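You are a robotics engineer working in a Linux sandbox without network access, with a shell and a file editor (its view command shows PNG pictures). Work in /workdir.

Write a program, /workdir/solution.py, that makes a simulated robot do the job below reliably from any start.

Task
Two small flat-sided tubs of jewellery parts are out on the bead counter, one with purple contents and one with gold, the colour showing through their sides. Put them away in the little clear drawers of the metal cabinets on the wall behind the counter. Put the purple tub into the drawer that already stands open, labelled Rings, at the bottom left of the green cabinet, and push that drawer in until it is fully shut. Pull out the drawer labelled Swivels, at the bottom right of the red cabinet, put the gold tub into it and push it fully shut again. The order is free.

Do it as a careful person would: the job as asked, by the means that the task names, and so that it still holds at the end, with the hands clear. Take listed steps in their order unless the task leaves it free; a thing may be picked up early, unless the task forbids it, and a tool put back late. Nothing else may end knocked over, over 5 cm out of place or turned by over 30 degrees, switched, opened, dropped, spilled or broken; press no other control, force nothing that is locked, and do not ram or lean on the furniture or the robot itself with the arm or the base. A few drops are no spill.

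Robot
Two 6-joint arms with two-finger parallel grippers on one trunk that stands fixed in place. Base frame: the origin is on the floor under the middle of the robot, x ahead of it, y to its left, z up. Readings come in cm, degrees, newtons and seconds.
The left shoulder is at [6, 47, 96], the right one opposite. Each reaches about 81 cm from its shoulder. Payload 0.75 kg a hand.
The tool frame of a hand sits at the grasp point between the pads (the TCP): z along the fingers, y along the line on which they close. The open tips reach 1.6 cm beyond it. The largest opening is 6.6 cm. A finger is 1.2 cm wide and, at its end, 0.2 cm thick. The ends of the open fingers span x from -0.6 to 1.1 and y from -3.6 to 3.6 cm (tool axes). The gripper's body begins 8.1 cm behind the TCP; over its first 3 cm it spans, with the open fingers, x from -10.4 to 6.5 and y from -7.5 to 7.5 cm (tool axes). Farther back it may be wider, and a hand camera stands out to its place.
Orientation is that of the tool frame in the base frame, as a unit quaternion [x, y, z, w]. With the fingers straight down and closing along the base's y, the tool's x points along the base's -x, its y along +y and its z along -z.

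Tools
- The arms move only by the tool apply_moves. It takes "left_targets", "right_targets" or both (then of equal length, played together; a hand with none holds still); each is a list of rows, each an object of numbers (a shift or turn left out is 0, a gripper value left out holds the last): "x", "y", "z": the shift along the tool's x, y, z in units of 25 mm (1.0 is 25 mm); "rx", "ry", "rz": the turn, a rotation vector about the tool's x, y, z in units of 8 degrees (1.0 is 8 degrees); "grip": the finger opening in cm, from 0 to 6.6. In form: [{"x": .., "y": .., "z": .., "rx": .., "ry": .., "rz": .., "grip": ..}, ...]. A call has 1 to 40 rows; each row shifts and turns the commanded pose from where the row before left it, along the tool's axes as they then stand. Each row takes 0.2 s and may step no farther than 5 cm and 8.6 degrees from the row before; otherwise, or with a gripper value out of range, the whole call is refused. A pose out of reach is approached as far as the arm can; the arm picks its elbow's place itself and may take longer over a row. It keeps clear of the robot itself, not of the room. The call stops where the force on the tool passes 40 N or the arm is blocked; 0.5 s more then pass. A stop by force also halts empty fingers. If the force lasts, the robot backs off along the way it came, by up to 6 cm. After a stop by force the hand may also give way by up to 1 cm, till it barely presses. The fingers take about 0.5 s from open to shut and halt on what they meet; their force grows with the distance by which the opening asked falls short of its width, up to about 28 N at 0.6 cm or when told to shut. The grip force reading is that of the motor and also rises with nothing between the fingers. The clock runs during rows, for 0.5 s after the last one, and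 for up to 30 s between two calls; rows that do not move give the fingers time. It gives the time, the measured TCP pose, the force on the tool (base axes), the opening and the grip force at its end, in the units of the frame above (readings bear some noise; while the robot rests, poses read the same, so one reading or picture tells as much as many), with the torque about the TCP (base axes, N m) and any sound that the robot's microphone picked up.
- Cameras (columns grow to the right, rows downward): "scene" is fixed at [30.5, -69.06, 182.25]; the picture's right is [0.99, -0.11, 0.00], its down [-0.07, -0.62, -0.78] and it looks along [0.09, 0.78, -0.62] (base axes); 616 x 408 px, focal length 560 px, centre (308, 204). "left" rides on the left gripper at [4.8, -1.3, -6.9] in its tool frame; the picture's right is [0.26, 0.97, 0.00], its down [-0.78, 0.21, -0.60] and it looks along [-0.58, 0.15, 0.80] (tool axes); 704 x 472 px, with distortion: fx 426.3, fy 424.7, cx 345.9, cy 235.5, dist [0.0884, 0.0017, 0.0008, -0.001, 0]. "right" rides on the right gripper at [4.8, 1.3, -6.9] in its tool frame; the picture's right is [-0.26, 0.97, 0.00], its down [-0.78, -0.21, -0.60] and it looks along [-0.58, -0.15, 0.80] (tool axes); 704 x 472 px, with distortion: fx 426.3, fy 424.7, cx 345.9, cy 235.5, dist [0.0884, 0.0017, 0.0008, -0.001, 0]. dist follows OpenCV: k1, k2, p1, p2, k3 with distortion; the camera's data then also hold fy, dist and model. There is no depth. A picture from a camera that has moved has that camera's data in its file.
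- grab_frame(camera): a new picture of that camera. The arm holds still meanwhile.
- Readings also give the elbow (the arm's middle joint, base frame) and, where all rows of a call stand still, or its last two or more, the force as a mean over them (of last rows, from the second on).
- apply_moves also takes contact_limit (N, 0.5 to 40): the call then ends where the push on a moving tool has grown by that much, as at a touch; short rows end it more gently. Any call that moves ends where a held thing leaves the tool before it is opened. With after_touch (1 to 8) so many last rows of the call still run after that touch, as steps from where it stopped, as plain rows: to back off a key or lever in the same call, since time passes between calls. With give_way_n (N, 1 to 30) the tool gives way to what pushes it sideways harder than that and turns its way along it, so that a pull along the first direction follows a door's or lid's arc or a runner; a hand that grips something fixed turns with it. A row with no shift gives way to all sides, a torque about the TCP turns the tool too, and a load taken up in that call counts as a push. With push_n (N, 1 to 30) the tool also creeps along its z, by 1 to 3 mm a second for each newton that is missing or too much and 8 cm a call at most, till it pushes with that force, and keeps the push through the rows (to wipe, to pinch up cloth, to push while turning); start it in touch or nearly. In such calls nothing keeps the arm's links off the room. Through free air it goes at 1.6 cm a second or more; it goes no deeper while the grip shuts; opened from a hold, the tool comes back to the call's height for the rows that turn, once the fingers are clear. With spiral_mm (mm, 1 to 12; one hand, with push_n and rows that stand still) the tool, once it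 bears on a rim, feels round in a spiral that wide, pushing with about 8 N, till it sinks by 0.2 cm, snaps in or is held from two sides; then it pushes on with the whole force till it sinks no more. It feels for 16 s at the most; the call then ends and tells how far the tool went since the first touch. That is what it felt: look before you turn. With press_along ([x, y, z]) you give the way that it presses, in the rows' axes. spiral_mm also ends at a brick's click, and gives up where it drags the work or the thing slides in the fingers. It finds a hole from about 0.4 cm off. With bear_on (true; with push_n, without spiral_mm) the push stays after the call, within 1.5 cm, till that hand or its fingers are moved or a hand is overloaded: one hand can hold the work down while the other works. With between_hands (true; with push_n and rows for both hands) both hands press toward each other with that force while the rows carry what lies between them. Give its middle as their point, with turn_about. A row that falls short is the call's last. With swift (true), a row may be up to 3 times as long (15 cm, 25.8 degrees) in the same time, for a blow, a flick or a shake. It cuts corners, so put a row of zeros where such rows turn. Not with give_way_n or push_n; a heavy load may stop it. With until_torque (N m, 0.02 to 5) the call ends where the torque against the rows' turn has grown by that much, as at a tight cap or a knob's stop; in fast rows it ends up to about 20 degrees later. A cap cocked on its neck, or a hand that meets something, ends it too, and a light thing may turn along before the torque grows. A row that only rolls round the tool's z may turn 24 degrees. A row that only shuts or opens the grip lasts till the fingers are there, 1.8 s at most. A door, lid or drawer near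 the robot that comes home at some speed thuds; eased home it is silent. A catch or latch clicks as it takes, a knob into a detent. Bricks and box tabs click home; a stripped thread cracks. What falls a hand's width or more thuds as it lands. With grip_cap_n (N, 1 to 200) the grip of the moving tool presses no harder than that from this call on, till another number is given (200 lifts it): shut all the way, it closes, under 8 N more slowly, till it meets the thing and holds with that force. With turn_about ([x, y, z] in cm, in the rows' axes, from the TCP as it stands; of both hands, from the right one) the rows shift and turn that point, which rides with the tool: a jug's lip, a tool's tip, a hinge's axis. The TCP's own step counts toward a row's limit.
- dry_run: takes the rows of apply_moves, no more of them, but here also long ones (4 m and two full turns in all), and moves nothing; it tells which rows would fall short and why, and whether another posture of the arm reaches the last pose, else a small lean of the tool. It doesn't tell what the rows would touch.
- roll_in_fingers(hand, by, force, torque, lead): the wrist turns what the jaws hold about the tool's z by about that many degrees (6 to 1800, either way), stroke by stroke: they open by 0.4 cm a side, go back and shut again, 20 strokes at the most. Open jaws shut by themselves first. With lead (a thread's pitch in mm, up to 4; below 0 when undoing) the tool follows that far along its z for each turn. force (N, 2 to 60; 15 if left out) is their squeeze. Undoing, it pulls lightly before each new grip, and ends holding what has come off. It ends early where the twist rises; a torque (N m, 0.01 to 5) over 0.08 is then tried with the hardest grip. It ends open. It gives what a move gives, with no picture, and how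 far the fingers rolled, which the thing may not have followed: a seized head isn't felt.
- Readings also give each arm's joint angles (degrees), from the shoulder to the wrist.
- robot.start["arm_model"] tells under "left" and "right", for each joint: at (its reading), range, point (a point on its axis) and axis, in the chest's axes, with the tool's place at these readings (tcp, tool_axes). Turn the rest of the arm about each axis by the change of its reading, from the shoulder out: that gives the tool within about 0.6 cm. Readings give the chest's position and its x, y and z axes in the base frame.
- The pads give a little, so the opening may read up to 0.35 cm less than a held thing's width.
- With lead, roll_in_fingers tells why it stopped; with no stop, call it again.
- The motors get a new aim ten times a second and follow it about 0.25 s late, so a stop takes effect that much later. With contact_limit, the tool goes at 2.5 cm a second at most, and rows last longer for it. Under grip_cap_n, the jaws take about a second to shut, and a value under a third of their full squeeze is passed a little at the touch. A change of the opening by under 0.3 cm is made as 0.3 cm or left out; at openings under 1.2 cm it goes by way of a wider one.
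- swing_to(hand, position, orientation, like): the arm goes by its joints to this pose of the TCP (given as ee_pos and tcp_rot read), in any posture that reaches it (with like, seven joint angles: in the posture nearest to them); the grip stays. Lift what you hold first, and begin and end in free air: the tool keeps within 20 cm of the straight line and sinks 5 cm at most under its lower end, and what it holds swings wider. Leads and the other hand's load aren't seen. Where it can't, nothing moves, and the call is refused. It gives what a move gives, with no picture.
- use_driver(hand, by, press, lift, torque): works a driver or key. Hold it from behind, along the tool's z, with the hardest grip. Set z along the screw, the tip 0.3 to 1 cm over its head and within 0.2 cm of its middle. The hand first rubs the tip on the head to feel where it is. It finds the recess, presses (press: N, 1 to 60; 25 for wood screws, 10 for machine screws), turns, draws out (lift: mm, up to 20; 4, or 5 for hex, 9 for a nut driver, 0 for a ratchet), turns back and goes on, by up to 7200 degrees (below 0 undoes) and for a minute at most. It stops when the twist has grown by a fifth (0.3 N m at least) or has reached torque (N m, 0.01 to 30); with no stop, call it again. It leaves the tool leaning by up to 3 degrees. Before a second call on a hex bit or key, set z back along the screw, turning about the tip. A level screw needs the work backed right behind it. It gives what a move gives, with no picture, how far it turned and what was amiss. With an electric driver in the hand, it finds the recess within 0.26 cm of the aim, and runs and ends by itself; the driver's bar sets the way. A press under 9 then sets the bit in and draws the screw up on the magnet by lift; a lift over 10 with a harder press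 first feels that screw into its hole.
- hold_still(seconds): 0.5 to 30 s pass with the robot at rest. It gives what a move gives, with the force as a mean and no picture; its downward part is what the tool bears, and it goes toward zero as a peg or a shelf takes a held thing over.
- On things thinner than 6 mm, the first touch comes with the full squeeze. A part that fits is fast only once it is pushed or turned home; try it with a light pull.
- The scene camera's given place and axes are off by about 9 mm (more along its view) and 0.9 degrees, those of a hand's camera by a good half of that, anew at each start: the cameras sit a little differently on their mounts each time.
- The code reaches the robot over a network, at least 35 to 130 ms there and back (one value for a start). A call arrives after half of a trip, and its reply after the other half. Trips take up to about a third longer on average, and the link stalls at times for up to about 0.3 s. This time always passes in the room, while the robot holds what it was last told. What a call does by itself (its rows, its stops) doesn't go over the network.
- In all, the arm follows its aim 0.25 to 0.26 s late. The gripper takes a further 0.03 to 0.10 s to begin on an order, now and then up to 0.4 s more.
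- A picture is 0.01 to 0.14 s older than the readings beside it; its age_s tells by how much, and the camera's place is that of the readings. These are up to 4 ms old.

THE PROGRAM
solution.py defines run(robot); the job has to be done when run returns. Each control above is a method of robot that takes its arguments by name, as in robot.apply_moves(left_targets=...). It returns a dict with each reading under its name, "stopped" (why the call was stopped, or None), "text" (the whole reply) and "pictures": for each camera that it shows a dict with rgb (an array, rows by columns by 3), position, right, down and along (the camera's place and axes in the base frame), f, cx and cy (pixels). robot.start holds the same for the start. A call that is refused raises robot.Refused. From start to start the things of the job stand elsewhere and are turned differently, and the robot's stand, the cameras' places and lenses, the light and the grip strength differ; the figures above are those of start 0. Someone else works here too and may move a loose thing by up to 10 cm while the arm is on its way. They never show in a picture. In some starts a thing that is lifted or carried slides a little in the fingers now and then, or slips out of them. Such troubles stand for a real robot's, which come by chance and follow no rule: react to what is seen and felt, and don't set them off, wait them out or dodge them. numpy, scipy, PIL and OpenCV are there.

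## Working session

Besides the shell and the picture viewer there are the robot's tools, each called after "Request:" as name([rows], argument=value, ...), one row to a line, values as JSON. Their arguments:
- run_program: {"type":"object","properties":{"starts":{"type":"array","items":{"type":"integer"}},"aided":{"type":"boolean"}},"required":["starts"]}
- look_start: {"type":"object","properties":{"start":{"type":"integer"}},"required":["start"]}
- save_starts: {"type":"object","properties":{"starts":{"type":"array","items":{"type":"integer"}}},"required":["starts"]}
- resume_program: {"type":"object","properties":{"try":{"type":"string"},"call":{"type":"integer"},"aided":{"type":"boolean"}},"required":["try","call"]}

Start 0 reads:
t: 0.0
left_ee_pos: [28.52, 30.69, 122.88]
left_tcp_rot: [0.0, 1.0, 0.003, -0.003]
left_wrist_force: [-0.7, 1.0, -1.8]
left_ft_torque: [-0.02, 0.0, -0.04]
left_opening: 6.6
left_grip_force: 0.0
left_joint angles: [35.9, -5.9, 0.0, 62.8, 0.0, 123.6, 35.9]
left_elbow: [8.29, 45.31, 126.49]
right_ee_pos: [30.02, -47.05, 115.81]
right_tcp_rot: [0.001, 1.0, -0.001, -0.004]
right_wrist_force: [-0.2, -1.0, 0.6]
right_ft_torque: [0.06, -0.06, 0.01]
right_opening: 6.6
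right_grip_force: 0.1
right_joint angles: [0.0, -19.3, 0.0, 90.8, -0.1, 108.9, 0.0]
right_elbow: [1.7, -47.0, 126.29]
chest position: [-0.01, -0.01, 96.01]
chest axes: [[1.0, 0.0, 0.0], [0.0, 1.0, 0.0], [0.0, 0.0, 1.0]]
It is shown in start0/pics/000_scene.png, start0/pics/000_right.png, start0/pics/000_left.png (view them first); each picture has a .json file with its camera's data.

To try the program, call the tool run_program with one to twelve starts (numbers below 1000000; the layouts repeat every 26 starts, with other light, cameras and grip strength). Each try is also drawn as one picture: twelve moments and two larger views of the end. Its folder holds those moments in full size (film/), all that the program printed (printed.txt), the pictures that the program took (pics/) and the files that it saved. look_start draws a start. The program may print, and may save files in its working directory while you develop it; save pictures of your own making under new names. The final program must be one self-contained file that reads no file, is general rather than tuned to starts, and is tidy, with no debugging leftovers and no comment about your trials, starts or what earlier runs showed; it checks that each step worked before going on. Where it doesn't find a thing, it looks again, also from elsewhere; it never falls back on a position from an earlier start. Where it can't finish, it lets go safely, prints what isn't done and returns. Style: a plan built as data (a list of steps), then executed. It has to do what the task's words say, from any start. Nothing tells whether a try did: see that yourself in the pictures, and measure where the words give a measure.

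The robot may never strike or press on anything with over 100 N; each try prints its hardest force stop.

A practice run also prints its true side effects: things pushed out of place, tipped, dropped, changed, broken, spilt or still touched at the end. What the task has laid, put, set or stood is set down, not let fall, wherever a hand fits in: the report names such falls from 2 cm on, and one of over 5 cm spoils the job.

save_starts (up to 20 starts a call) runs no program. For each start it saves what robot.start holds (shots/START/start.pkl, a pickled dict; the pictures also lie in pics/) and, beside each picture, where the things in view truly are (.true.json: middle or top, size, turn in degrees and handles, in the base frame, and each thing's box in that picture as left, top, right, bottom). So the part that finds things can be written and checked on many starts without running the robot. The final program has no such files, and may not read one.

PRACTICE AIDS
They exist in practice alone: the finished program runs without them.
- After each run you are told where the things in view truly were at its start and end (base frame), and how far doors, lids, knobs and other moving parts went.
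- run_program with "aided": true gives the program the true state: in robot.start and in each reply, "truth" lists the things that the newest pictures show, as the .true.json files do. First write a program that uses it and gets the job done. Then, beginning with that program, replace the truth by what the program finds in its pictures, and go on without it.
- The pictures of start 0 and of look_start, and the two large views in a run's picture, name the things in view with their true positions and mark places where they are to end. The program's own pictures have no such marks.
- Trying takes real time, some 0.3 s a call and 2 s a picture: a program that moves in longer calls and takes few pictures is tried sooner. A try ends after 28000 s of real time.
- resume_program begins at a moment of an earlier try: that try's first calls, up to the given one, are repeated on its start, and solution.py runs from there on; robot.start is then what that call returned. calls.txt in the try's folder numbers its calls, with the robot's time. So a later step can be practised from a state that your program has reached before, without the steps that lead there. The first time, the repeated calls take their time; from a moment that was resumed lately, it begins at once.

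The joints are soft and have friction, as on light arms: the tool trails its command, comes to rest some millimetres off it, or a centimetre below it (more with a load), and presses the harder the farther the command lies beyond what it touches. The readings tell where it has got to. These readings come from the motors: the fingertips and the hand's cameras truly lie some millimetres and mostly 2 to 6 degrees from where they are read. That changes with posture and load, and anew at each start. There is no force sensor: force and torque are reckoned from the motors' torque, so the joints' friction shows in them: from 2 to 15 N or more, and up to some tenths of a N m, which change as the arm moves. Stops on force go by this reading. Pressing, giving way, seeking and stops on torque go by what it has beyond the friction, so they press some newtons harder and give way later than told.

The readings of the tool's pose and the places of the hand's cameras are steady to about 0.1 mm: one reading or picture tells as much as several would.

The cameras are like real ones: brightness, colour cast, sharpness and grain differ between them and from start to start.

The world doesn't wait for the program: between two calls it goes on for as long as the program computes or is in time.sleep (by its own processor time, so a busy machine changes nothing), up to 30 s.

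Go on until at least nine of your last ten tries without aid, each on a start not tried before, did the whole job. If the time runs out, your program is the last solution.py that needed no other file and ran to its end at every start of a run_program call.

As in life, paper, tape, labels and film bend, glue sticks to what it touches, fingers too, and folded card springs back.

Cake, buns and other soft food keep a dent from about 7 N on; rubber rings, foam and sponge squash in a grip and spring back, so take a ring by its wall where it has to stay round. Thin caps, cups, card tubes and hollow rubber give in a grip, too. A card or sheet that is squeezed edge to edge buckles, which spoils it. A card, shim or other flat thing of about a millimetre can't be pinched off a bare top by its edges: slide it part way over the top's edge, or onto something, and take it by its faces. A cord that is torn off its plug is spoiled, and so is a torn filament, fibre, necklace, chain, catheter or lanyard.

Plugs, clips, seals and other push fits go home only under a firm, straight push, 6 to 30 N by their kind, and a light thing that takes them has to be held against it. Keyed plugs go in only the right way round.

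```bash
cd /workdir; ls -laR . | head -50; cat start0/pics/*.json; nproc; free -g; python3 -c "import cv2, scipy, numpy, sys; print(cv2.__version__, scipy.__version__, numpy.__version__, sys.version)"
```

```text
.:
total 16
drwxr-xr-x  4 agent agent 4096 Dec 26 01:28 .
drwxr-xr-x 22 root  root  4096 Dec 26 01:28 ..
drwxr-xr-x  2 agent agent 4096 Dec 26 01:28 pics
drwxr-xr-x  3 agent agent 4096 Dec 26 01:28 start0

./pics:
total 8
drwxr-xr-x 2 agent agent 4096 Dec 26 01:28 .
drwxr-xr-x 4 agent agent 4096 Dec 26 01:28 ..

./start0:
total 12
drwxr-xr-x 3 agent agent 4096 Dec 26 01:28 .
drwxr-xr-x 4 agent agent 4096 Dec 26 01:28 ..
drwxr-xr-x 2 agent agent 4096 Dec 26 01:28 pics

./start0/pics:
total 1236
drwxr-xr-x 2 agent agent   4096 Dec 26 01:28 .
drwxr-xr-x 3 agent agent   4096 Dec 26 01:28 ..
-rw-r--r-- 1 agent agent    270 Jan  1  1970 000_left.json
-rw-r--r-- 1 agent agent 425829 Jan  1  1970 000_left.png
-rw-r--r-- 1 agent agent    275 Jan  1  1970 000_right.json
-rw-r--r-- 1 agent agent 436861 Jan  1  1970 000_right.png
-rw-r--r-- 1 agent agent    196 Jan  1  1970 000_scene.json
-rw-r--r-- 1 agent agent 380096 Jan  1  1970 000_scene.png
{"position": [23.85, 29.44, 129.89], "right": [-0.2548, 0.967, 0.0068], "down": [0.779, 0.2011, 0.5939], "along": [0.573, 0.1566, -0.8045], "f": 426.3, "cx": 345.9, "cy": 235.5, "fy": 424.7, "dist": [0.0884, 0.0017, 0.0008, -0.001, 0], "model": "radial", "age_s": 0.038}{"position": [25.27, -45.83, 122.73], "right": [0.2587, 0.9659, -0.003], "down": [0.7795, -0.2069, 0.5912], "along": [0.5704, -0.1553, -0.8065], "f": 426.3, "cx": 345.9, "cy": 235.5, "fy": 424.7, "dist": [0.0884, 0.0017, 0.0008, -0.001, 0], "model": "radial", "age_s": 0.052}{"position": [30.5, -69.06, 182.25], "right": [0.9934, -0.1148, 0.0], "down": [-0.0715, -0.6183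, -0.7827], "along": [0.0899, 0.7775, -0.6224], "f": 560.5, "cx": 308.0, "cy": 204.0, "age_s": 0.103}2
               total        used        free      shared  buff/cache   available
Mem:               3           0           3           0           0           3
Swap:              0           0           0
4.12.0 1.16.1 2.3.5 3.13.15 (main, Aug  5 2026, 12:25:43) [GCC 15.3.0]
```

View /workdir/start0/pics/000_scene.png

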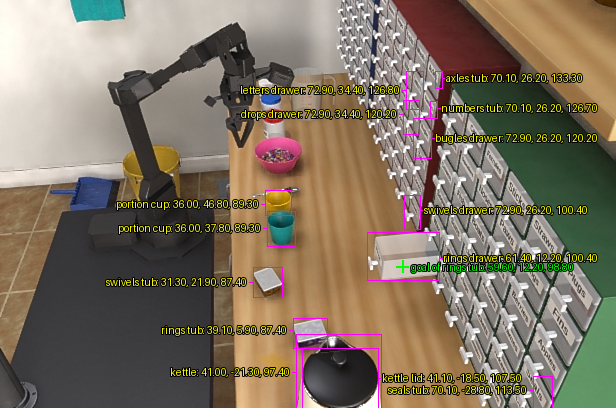

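View /workdir/start0/pics/000_right.png

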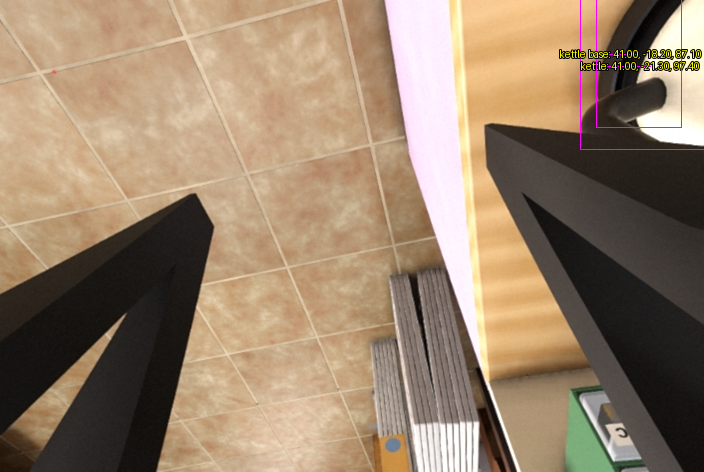

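View /workdir/start0/pics/000_left.png

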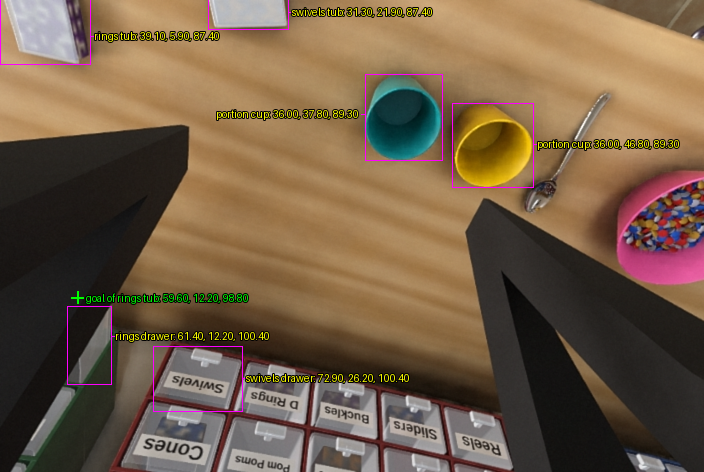

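Request:
save_starts(starts=[0,1,2,3,4,5,6,7,8,9,10,11,12,13,14,15,16,17,18,19])

```text
shots/0: start.pkl, pics/000_scene.true.json, pics/000_right.true.json, pics/000_left.true.json
shots/1: start.pkl, pics/000_scene.true.json, pics/000_right.true.json, pics/000_left.true.json
shots/2: start.pkl, pics/000_scene.true.json, pics/000_right.true.json, pics/000_left.true.json
shots/3: start.pkl, pics/000_scene.true.json, pics/000_right.true.json, pics/000_left.true.json
shots/4: start.pkl, pics/000_scene.true.json, pics/000_right.true.json, pics/000_left.true.json
shots/5: start.pkl, pics/000_scene.true.json, pics/000_right.true.json, pics/000_left.true.json
shots/6: start.pkl, pics/000_scene.true.json, pics/000_right.true.json, pics/000_left.true.json
shots/7: start.pkl, pics/000_scene.true.json, pics/000_right.true.json, pics/000_left.true.json
shots/8: start.pkl, pics/000_scene.true.json, pics/000_right.true.json, pics/000_left.true.json
shots/9: start.pkl, pics/000_scene.true.json, pics/000_right.true.json, pics/000_left.true.json
shots/10: start.pkl, pics/000_scene.true.json, pics/000_right.true.json, pics/000_left.true.json
shots/11: start.pkl, pics/000_scene.true.json, pics/000_right.true.json, pics/000_left.true.json
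shots/12: start.pkl, pics/000_scene.true.json, pics/000_right.true.json, pics/000_left.true.json
shots/13: start.pkl, pics/000_scene.true.json, pics/000_right.true.json, pics/000_left.true.json
shots/14: start.pkl, pics/000_scene.true.json, pics/000_right.true.json, pics/000_left.true.json
shots/15: start.pkl, pics/000_scene.true.json, pics/000_right.true.json, pics/000_left.true.json
shots/16: start.pkl, pics/000_scene.true.json, pics/000_right.true.json, pics/000_left.true.json
shots/17: start.pkl, pics/000_scene.true.json, pics/000_right.true.json, pics/000_left.true.json
shots/18: start.pkl, pics/000_scene.true.json, pics/000_right.true.json, pics/000_left.true.json
shots/19: start.pkl, pics/000_scene.true.json, pics/000_right.true.json, pics/000_left.true.json
```

Request:
look_start(start=1)

```text
t: 0.0
left_ee_pos: [29.98, 46.97, 115.82]
left_tcp_rot: [-0.001, 1.0, 0.0, -0.003]
left_wrist_force: [-0.4, 0.9, -0.9]
left_ft_torque: [0.0, -0.09, -0.01]
left_opening: 6.6
left_grip_force: 0.0
left_joint angles: [0.1, -19.4, 0.0, 90.9, 0.0, 108.9, 0.2]
left_elbow: [1.7, 46.98, 126.31]
right_ee_pos: [27.15, -22.83, 122.84]
right_tcp_rot: [0.0, 1.0, -0.004, -0.003]
right_wrist_force: [-0.2, 0.6, 0.1]
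right_ft_torque: [-0.03, 0.0, -0.02]
right_opening: 6.6
right_grip_force: 0.1
right_joint angles: [48.8, 3.4, 0.0, 51.6, 0.0, 125.5, 48.8]
right_elbow: [11.1, -41.2, 125.6]
chest position: [-0.01, -0.0, 96.0]
chest axes: [[1.0, 0.0, 0.0], [0.0, 1.0, 0.0], [0.0, 0.0, 1.0]]
pictures: runs/002_start1/pics/000_scene.png, runs/002_start1/pics/000_right.png, runs/002_start1/pics/000_left.png
```

Request:
save_starts(starts=[20,21,22,23,24,25])

```text
shots/20: start.pkl, pics/000_scene.true.json, pics/000_right.true.json, pics/000_left.true.json
shots/21: start.pkl, pics/000_scene.true.json, pics/000_right.true.json, pics/000_left.true.json
shots/22: start.pkl, pics/000_scene.true.json, pics/000_right.true.json, pics/000_left.true.json
shots/23: start.pkl, pics/000_scene.true.json, pics/000_right.true.json, pics/000_left.true.json
shots/24: start.pkl, pics/000_scene.true.json, pics/000_right.true.json, pics/000_left.true.json
shots/25: start.pkl, pics/000_scene.true.json, pics/000_right.true.json, pics/000_left.true.json
```

```bash
cd /workdir; ls shots/0 shots/0/pics; cat shots/0/pics/*.true.json; python3 -c "
import pickle
d=pickle.load(open('shots/0/start.pkl','rb'))
for k,v in d.items():
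    if k=='pictures':
        for c,p in v.items():
            print(c,{kk:(vv if kk!='rgb' else vv.shape) for kk,vv in p.items()})
    else: print(k,repr(v))
"
```

```text
shots/0:
pics
start.pkl

shots/0/pics:
000_left.json
000_left.png
000_left.true.json
000_right.json
000_right.png
000_right.true.json
000_scene.json
000_scene.png
000_scene.true.json
{"time_s": 0.0, "things": [{"name": "rings tub", "centre": [39.1, 5.9, 87.4], "size": [4.7, 6.3, 2.8], "yaw": 98.0, "tilt": 0, "foot_top_z": [86.0, 88.7], "box": [0, -14, 90, 64]}, {"name": "rings compartment", "top": [59.6, 12.2, 98.8], "size": [6.6, 10.0], "yaw": -90.0}, {"name": "rings drawer", "centre": [61.4, 12.2, 100.4], "handles": [[52.7, 12.2, 100.2]], "moves": "slides", "axis": [-1.0, 0.0, 0.0], "now": 11.5, "shut_open": [0.0, 11.5], "box": [67, 306, 111, 384]}, {"name": "swivels drawer", "centre": [72.9, 26.2, 100.4], "handles": [[64.2, 26.2, 100.2]], "moves": "slides", "axis": [-1.0, 0.0, 0.0], "now": 0.0, "shut_open": [0.0, 11.5], "box": [153, 346, 242, 411]}, {"name": "swivels tub", "centre": [31.3, 21.9, 87.4], "size": [4.7, 6.3, 2.8], "yaw": -159.0, "tilt": 0, "foot_top_z": [86.0, 88.7], "box": [208, -4, 288, 29]}, {"name": "kettle lid", "centre": [41.1, -18.5, 107.5], "handles": [[41.0, -16.9, 109.8]], "moves": "turns", "axis": [1.0, 0.0, 0.0], "pivot": [41.0, -24.4, 107.5], "now": -0.0, "shut_open": [0.0, 82.0]}, {"name": "kettle", "centre": [41.0, -21.3, 97.4], "size": [21.9, 15.6, 19.6], "yaw": -90.0, "tilt": 0, "foot_top_z": [87.6, 107.2], "handles": [[41.0, -30.7, 98.9]]}, {"name": "portion cup", "centre": [36.0, 37.8, 89.3], "size": [6.8, 6.6, 6.5], "yaw": 0.0, "tilt": 0, "foot_top_z": [86.0, 92.5], "box": [365, 74, 442, 160]}, {"name": "portion cup", "centre": [36.0, 46.8, 89.3], "size": [6.8, 6.6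, 6.5], "yaw": 0.0, "tilt": 0, "foot_top_z": [86.0, 92.5], "box": [452, 103, 533, 187]}, {"name": "numbers tub", "centre": [70.1, 26.2, 126.7], "size": [4.7, 6.3, 2.8], "yaw": -87.0, "tilt": 0, "foot_top_z": [125.3, 128.1]}, {"name": "kettle base", "centre": [41.0, -18.2, 87.1], "size": [17.9, 17.9, 2.3], "yaw": -90.0, "tilt": 0, "foot_top_z": [86.0, 88.3]}, {"name": "axles tub", "centre": [70.1, 26.2, 133.3], "size": [4.7, 6.3, 2.8], "yaw": -91.0, "tilt": 0, "foot_top_z": [131.9, 134.7]}, {"name": "seals tub", "centre": [70.1, -28.8, 113.5], "size": [4.7, 6.3, 2.8], "yaw": -87.0, "tilt": 0, "foot_top_z": [112.1, 114.9]}, {"name": "drops drawer", "centre": [72.9, 34.4, 120.2], "handles": [[64.2, 34.4, 120.0]], "moves": "slides", "axis": [-1.0, 0.0, 0.0], "now": 0.0, "shut_open": [0.0, 11.5]}, {"name": "bugles drawer", "centre": [72.9, 26.2, 120.2], "handles": [[64.2, 26.2, 120.0]], "moves": "slides", "axis": [-1.0, 0.0, 0.0], "now": -0.0, "shut_open": [0.0, 11.5]}, {"name": "letters drawer", "centre": [72.9, 34.4, 126.8], "handles": [[64.2, 34.4, 126.6]], "moves": "slides", "axis": [-1.0, 0.0, 0.0], "now": 0.0, "shut_open": [0.0, 11.5]}]}{"time_s": 0.0, "things": [{"name": "rings tub", "centre": [39.1, 5.9, 87.4], "size": [4.7, 6.3, 2.8], "yaw": 98.0, "tilt": 0, "foot_top_z": [86.0, 88.7]}, {"name": "rings compartment", "top": [59.6, 12.2, 98.8], "size": [6.6, 10.0], "yaw": -90.0}, {"name": "rings drawer", "centre": [61.4, 12.2, 100.4], "handles": [[52.7, 12.2, 100.2]], "moves": "slides", "axis": [-1.0, 0.0, 0.0], "now": 11.5, "shut_open": [0.0, 11.5]}, {"name": "swivels drawer", "centre": [72.9, 26.2, 100.4], "handles": [[64.2, 26.2, 100.2]], "moves": "slides", "axis": [-1.0, 0.0, 0.0], "now": 0.0, "shut_open": [0.0, 11.5]}, {"name": "swivels tub", "centre": [31.3, 21.9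, 87.4], "size": [4.7, 6.3, 2.8], "yaw": -159.0, "tilt": 0, "foot_top_z": [86.0, 88.7]}, {"name": "kettle lid", "centre": [41.1, -18.5, 107.5], "handles": [[41.0, -16.9, 109.8]], "moves": "turns", "axis": [1.0, 0.0, 0.0], "pivot": [41.0, -24.4, 107.5], "now": -0.0, "shut_open": [0.0, 82.0]}, {"name": "kettle", "centre": [41.0, -21.3, 97.4], "size": [21.9, 15.6, 19.6], "yaw": -90.0, "tilt": 0, "foot_top_z": [87.6, 107.2], "handles": [[41.0, -30.7, 98.9]], "box": [580, -15, 720, 149]}, {"name": "portion cup", "centre": [36.0, 37.8, 89.3], "size": [6.8, 6.6, 6.5], "yaw": 0.0, "tilt": 0, "foot_top_z": [86.0, 92.5]}, {"name": "portion cup", "centre": [36.0, 46.8, 89.3], "size": [6.8, 6.6, 6.5], "yaw": 0.0, "tilt": 0, "foot_top_z": [86.0, 92.5]}, {"name": "numbers tub", "centre": [70.1, 26.2, 126.7], "size": [4.7, 6.3, 2.8], "yaw": -87.0, "tilt": 0, "foot_top_z": [125.3, 128.1]}, {"name": "kettle base", "centre": [41.0, -18.2, 87.1], "size": [17.9, 17.9, 2.3], "yaw": -90.0, "tilt": 0, "foot_top_z": [86.0, 88.3], "box": [596, -13, 681, 127]}, {"name": "axles tub", "centre": [70.1, 26.2, 133.3], "size": [4.7, 6.3, 2.8], "yaw": -91.0, "tilt": 0, "foot_top_z": [131.9, 134.7]}, {"name": "seals tub", "centre": [70.1, -28.8, 113.5], "size": [4.7, 6.3, 2.8], "yaw": -87.0, "tilt": 0, "foot_top_z": [112.1, 114.9]}, {"name": "drops drawer", "centre": [72.9, 34.4, 120.2], "handles": [[64.2, 34.4, 120.0]], "moves": "slides", "axis": [-1.0, 0.0, 0.0], "now": 0.0, "shut_open": [0.0, 11.5]}, {"name": "bugles drawer", "centre": [72.9, 26.2, 120.2], "handles": [[64.2, 26.2, 120.0]], "moves": "slides", "axis": [-1.0, 0.0, 0.0], "now": -0.0, "shut_open": [0.0, 11.5]}, {"name": "letters drawer", "centre": [72.9, 34.4, 126.8], "handles": [[64.2, 34.4, 126.6]], "moves": "slides", "axis": [-1.0, 0.0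, 0.0], "now": 0.0, "shut_open": [0.0, 11.5]}]}{"time_s": 0.0, "things": [{"name": "rings tub", "centre": [39.1, 5.9, 87.4], "size": [4.7, 6.3, 2.8], "yaw": 98.0, "tilt": 0, "foot_top_z": [86.0, 88.7], "box": [293, 318, 327, 348]}, {"name": "rings compartment", "top": [59.6, 12.2, 98.8], "size": [6.6, 10.0], "yaw": -90.0}, {"name": "rings drawer", "centre": [61.4, 12.2, 100.4], "handles": [[52.7, 12.2, 100.2]], "moves": "slides", "axis": [-1.0, 0.0, 0.0], "now": 11.5, "shut_open": [0.0, 11.5], "box": [367, 232, 439, 280]}, {"name": "swivels drawer", "centre": [72.9, 26.2, 100.4], "handles": [[64.2, 26.2, 100.2]], "moves": "slides", "axis": [-1.0, 0.0, 0.0], "now": 0.0, "shut_open": [0.0, 11.5], "box": [404, 195, 420, 229]}, {"name": "swivels tub", "centre": [31.3, 21.9, 87.4], "size": [4.7, 6.3, 2.8], "yaw": -159.0, "tilt": 0, "foot_top_z": [86.0, 88.7], "box": [253, 267, 282, 297]}, {"name": "kettle lid", "centre": [41.1, -18.5, 107.5], "handles": [[41.0, -16.9, 109.8]], "moves": "turns", "axis": [1.0, 0.0, 0.0], "pivot": [41.0, -24.4, 107.5], "now": -0.0, "shut_open": [0.0, 82.0], "box": [302, 348, 378, 408]}, {"name": "kettle", "centre": [41.0, -21.3, 97.4], "size": [21.9, 15.6, 19.6], "yaw": -90.0, "tilt": 0, "foot_top_z": [87.6, 107.2], "handles": [[41.0, -30.7, 98.9]], "box": [296, 334, 381, 408]}, {"name": "portion cup", "centre": [36.0, 37.8, 89.3], "size": [6.8, 6.6, 6.5], "yaw": 0.0, "tilt": 0, "foot_top_z": [86.0, 92.5], "box": [267, 211, 295, 246]}, {"name": "portion cup", "centre": [36.0, 46.8, 89.3], "size": [6.8, 6.6, 6.5], "yaw": 0.0, "tilt": 0, "foot_top_z": [86.0, 92.5], "box": [265, 190, 291, 215]}, {"name": "numbers tub", "centre": [70.1, 26.2, 126.7], "size": [4.7, 6.3, 2.8], "yaw": -87.0, "tilt": 0, "foot_top_z": [125.3, 128.1], "box": [430, 101, 437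, 118]}, {"name": "kettle base", "centre": [41.0, -18.2, 87.1], "size": [17.9, 17.9, 2.3], "yaw": -90.0, "tilt": 0, "foot_top_z": [86.0, 88.3]}, {"name": "axles tub", "centre": [70.1, 26.2, 133.3], "size": [4.7, 6.3, 2.8], "yaw": -91.0, "tilt": 0, "foot_top_z": [131.9, 134.7], "box": [435, 71, 442, 88]}, {"name": "seals tub", "centre": [70.1, -28.8, 113.5], "size": [4.7, 6.3, 2.8], "yaw": -87.0, "tilt": 0, "foot_top_z": [112.1, 114.9], "box": [533, 376, 552, 408]}, {"name": "drops drawer", "centre": [72.9, 34.4, 120.2], "handles": [[64.2, 34.4, 120.0]], "moves": "slides", "axis": [-1.0, 0.0, 0.0], "now": 0.0, "shut_open": [0.0, 11.5], "box": [403, 100, 419, 134]}, {"name": "bugles drawer", "centre": [72.9, 26.2, 120.2], "handles": [[64.2, 26.2, 120.0]], "moves": "slides", "axis": [-1.0, 0.0, 0.0], "now": -0.0, "shut_open": [0.0, 11.5], "box": [413, 118, 431, 158]}, {"name": "letters drawer", "centre": [72.9, 34.4, 126.8], "handles": [[64.2, 34.4, 126.6]], "moves": "slides", "axis": [-1.0, 0.0, 0.0], "now": 0.0, "shut_open": [0.0, 11.5], "box": [406, 71, 423, 109]}]}stopped None
text 't: 0.0\nleft_ee_pos: [28.52, 30.69, 122.88]\nleft_tcp_rot: [0.0, 1.0, 0.003, -0.003]\nleft_wrist_force: [-0.7, 1.0, -1.8]\nleft_ft_torque: [-0.02, 0.0, -0.04]\nleft_opening: 6.6\nleft_grip_force: 0.0\nleft_joint angles: [35.9, -5.9, 0.0, 62.8, 0.0, 123.6, 35.9]\nleft_elbow: [8.29, 45.31, 126.49]\nright_ee_pos: [30.02, -47.05, 115.81]\nright_tcp_rot: [0.001, 1.0, -0.001, -0.004]\nright_wrist_force: [-0.2, -1.0, 0.6]\nright_ft_torque: [0.06, -0.06, 0.01]\nright_opening: 6.6\nright_grip_force: 0.1\nright_joint angles: [0.0, -19.3, 0.0, 90.8, -0.1, 108.9, 0.0]\nright_elbow: [1.7, -47.0, 126.29]\nchest position: [-0.01, -0.01, 96.01]\nchest axes: [[1.0, 0.0, 0.0], [0.0, 1.0, 0.0], [0.0, 0.0, 1.0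]]'
t 0.0
left_ee_pos [28.52, 30.69, 122.88]
left_tcp_rot [0.0, 1.0, 0.003, -0.003]
left_wrist_force [-0.7, 1.0, -1.8]
left_ft_torque [-0.02, 0.0, -0.04]
left_opening 6.6
left_grip_force 0.0
left_joint angles [35.9, -5.9, 0.0, 62.8, 0.0, 123.6, 35.9]
left_elbow [8.29, 45.31, 126.49]
right_ee_pos [30.02, -47.05, 115.81]
right_tcp_rot [0.001, 1.0, -0.001, -0.004]
right_wrist_force [-0.2, -1.0, 0.6]
right_ft_torque [0.06, -0.06, 0.01]
right_opening 6.6
right_grip_force 0.1
right_joint angles [0.0, -19.3, 0.0, 90.8, -0.1, 108.9, 0.0]
right_elbow [1.7, -47.0, 126.29]
chest position [-0.01, -0.01, 96.01]
chest axes [[1.0, 0.0, 0.0], [0.0, 1.0, 0.0], [0.0, 0.0, 1.0]]
scene {'position': array([ 30.5 , -69.06, 182.25]), 'right': array([ 0.9934, -0.1148,  0.    ]), 'down': array([-0.0715, -0.6183, -0.7827]), 'along': array([ 0.0899,  0.7775, -0.6224]), 'f': 560.5, 'cx': 308.0, 'cy': 204.0, 'age_s': 0.103, 'rgb': (408, 616, 3)}
right {'position': array([ 25.27, -45.83, 122.73]), 'right': array([ 0.2587,  0.9659, -0.003 ]), 'down': array([ 0.7795, -0.2069,  0.5912]), 'along': array([ 0.5704, -0.1553, -0.8065]), 'f': 426.3, 'cx': 345.9, 'cy': 235.5, 'fy': 424.7, 'dist': array([ 0.0884,  0.0017,  0.0008, -0.001 ,  0.    ]), 'model': 'radial', 'age_s': 0.052, 'rgb': (472, 704, 3)}
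left {'position': array([ 23.85,  29.44, 129.89]), 'right': array([-0.2548,  0.967 ,  0.0068]), 'down': array([0.779 , 0.2011, 0.5939]), 'along': array([ 0.573 ,  0.1566, -0.8045]), 'f': 426.3, 'cx': 345.9, 'cy': 235.5, 'fy': 424.7, 'dist': array([ 0.0884,  0.0017,  0.0008, -0.001 ,  0.    ]), 'model': 'radial', 'age_s': 0.038, 'rgb': (472, 704, 3)}
arm_model {'left': {'at': [35.93, -5.91, 0.0, 62.78, -0.03, 123.56, 35.86], 'range': [[-175.0, 175.0], [-104.0, 70.0], [0.0, 0.0], [2.0, 178.0], [-175.0, 175.0], [-105.0, 126.0], [-175.0, 175.0]], 'point': [[6.0, 47.0, -4.8], [6.0, 47.0, 0.0], [6.0, 47.0, 0.0], [8.29, 45.34, 30.45], [21.86, 35.51, 41.39], [28.64, 30.59, 46.85], [28.58, 30.64, 36.38]], 'axis': [[0.0, 0.0, -1.0], [0.5868, 0.8097, 0.0], [0.0, 0.0, 0.0], [0.5868, 0.8097, 0.0], [-0.678, 0.4914, -0.5466], [0.5866, 0.8099, 0.0004], [0.0058, -0.0046, 1.0]], 'slides': [False, False, False, False, False, False, False], 'tcp': [28.53, 30.69, 26.88], 'tool_axes': [[-1.0, 0.0002, 0.005], [0.0002, 1.0, 0.0046], [-0.005, 0.0046, -1.0]]}, 'right': {'at': [-0.04, -19.27, 0.0, 90.79, -0.14, 108.94, -0.03], 'range': [[-175.0, 175.0], [-104.0, 70.0], [0.0, 0.0], [2.0, 178.0], [-175.0, 175.0], [-105.0, 126.0], [-175.0, 175.0]], 'point': [[6.0, -47.0, -4.81], [6.0, -47.0, 0.0], [6.0, -47.0, 0.0], [1.72, -47.0, 30.28], [20.69, -47.01, 36.62], [30.17, -47.02, 39.8], [30.09, -47.04, 29.32]], 'axis': [[0.0, 0.0, 1.0], [0.0008, 1.0, 0.0], [0.0, 0.0, 0.0], [0.0008, 1.0, 0.0], [0.9484, -0.0007, 0.317], [0.0015, 1.0, -0.0023], [-0.008, -0.0023, -1.0]], 'slides': [False, False, False, False, False, False, False], 'tcp': [30.02, -47.06, 19.82], 'tool_axes': [[-1.0, 0.0018, 0.0072], [0.0017, 1.0, -0.0023], [-0.0072, -0.0023, -1.0]]}}
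```

View /workdir/runs/002_start1/pics/000_scene.png

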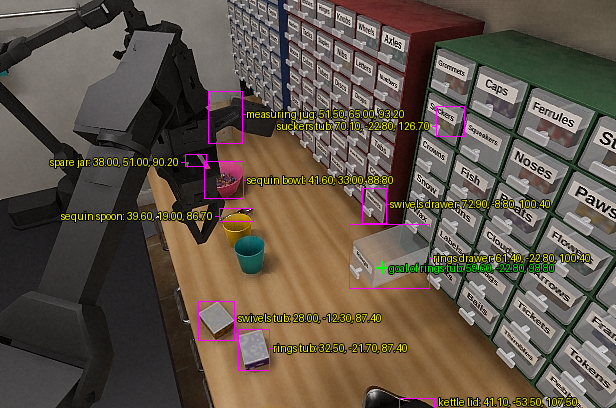

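```bash
cd /workdir; cat > tab.py <<'E'
import pickle, json, numpy as np
for s in range(26):
    d=pickle.load(open(f'shots/{s}/start.pkl','rb'))
    t=json.load(open(f'shots/{s}/pics/000_scene.true.json'))['things']
    T={x['name']:x for x in t}
    def g(n,k='centre'):
        return T[n].get(k) if n in T else None
    print(s,'L',d['left_ee_pos'],'R',d['right_ee_pos'],'cam',d['scene']['position'],d['scene']['along'],d['scene']['f'])
    print('    rings tub',g('rings tub'),g('rings tub','yaw'),g('rings tub','size'),'swiv tub',g('swivels tub'),g('swivels tub','yaw'),g('swivels tub','size'))
    print('    rings dr',g('rings drawer','handles'),g('rings drawer','now'),g('rings drawer','axis'),g('rings drawer','shut_open'),'sw dr',g('swivels drawer','handles'), g('rings compartment','top'),g('rings compartment','size'))
    print('    ',[(x['name'],x.get('centre')) for x in t if 'drawer' not in x['name'] and 'tub' not in x['name'] and 'compartment' not in x['name']])
E
python3 tab.py; python3 - <<'E'
from PIL import Image
import pickle
for k,rng in enumerate([range(0,9),range(9,18),range(18,26)]):
    W=Image.new('RGB',(616*3,408*3))
    for i,s in enumerate(rng):
        d=pickle.load(open(f'/workdir/shots/{s}/start.pkl','rb'))
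        W.paste(Image.fromarray(d['scene']['rgb']),((i%3)*616,(i//3)*408))
    W.save(f'/workdir/pics/scenes{k}.png')
E
```

```text
Traceback (most recent call last):
  File "/workdir/tab.py", line 8, in <module>
    print(s,'L',d['left_ee_pos'],'R',d['right_ee_pos'],'cam',d['scene']['position'],d['scene']['along'],d['scene']['f'])
                                                             ~^^^^^^^^^
KeyError: 'scene'
Traceback (most recent call last):
  File "<stdin>", line 7, in <module>
KeyError: 'scene'
```

View /workdir/pics/scenes0.png

```text
The path /workdir/pics/scenes0.png does not exist. Please provide a valid path.
```

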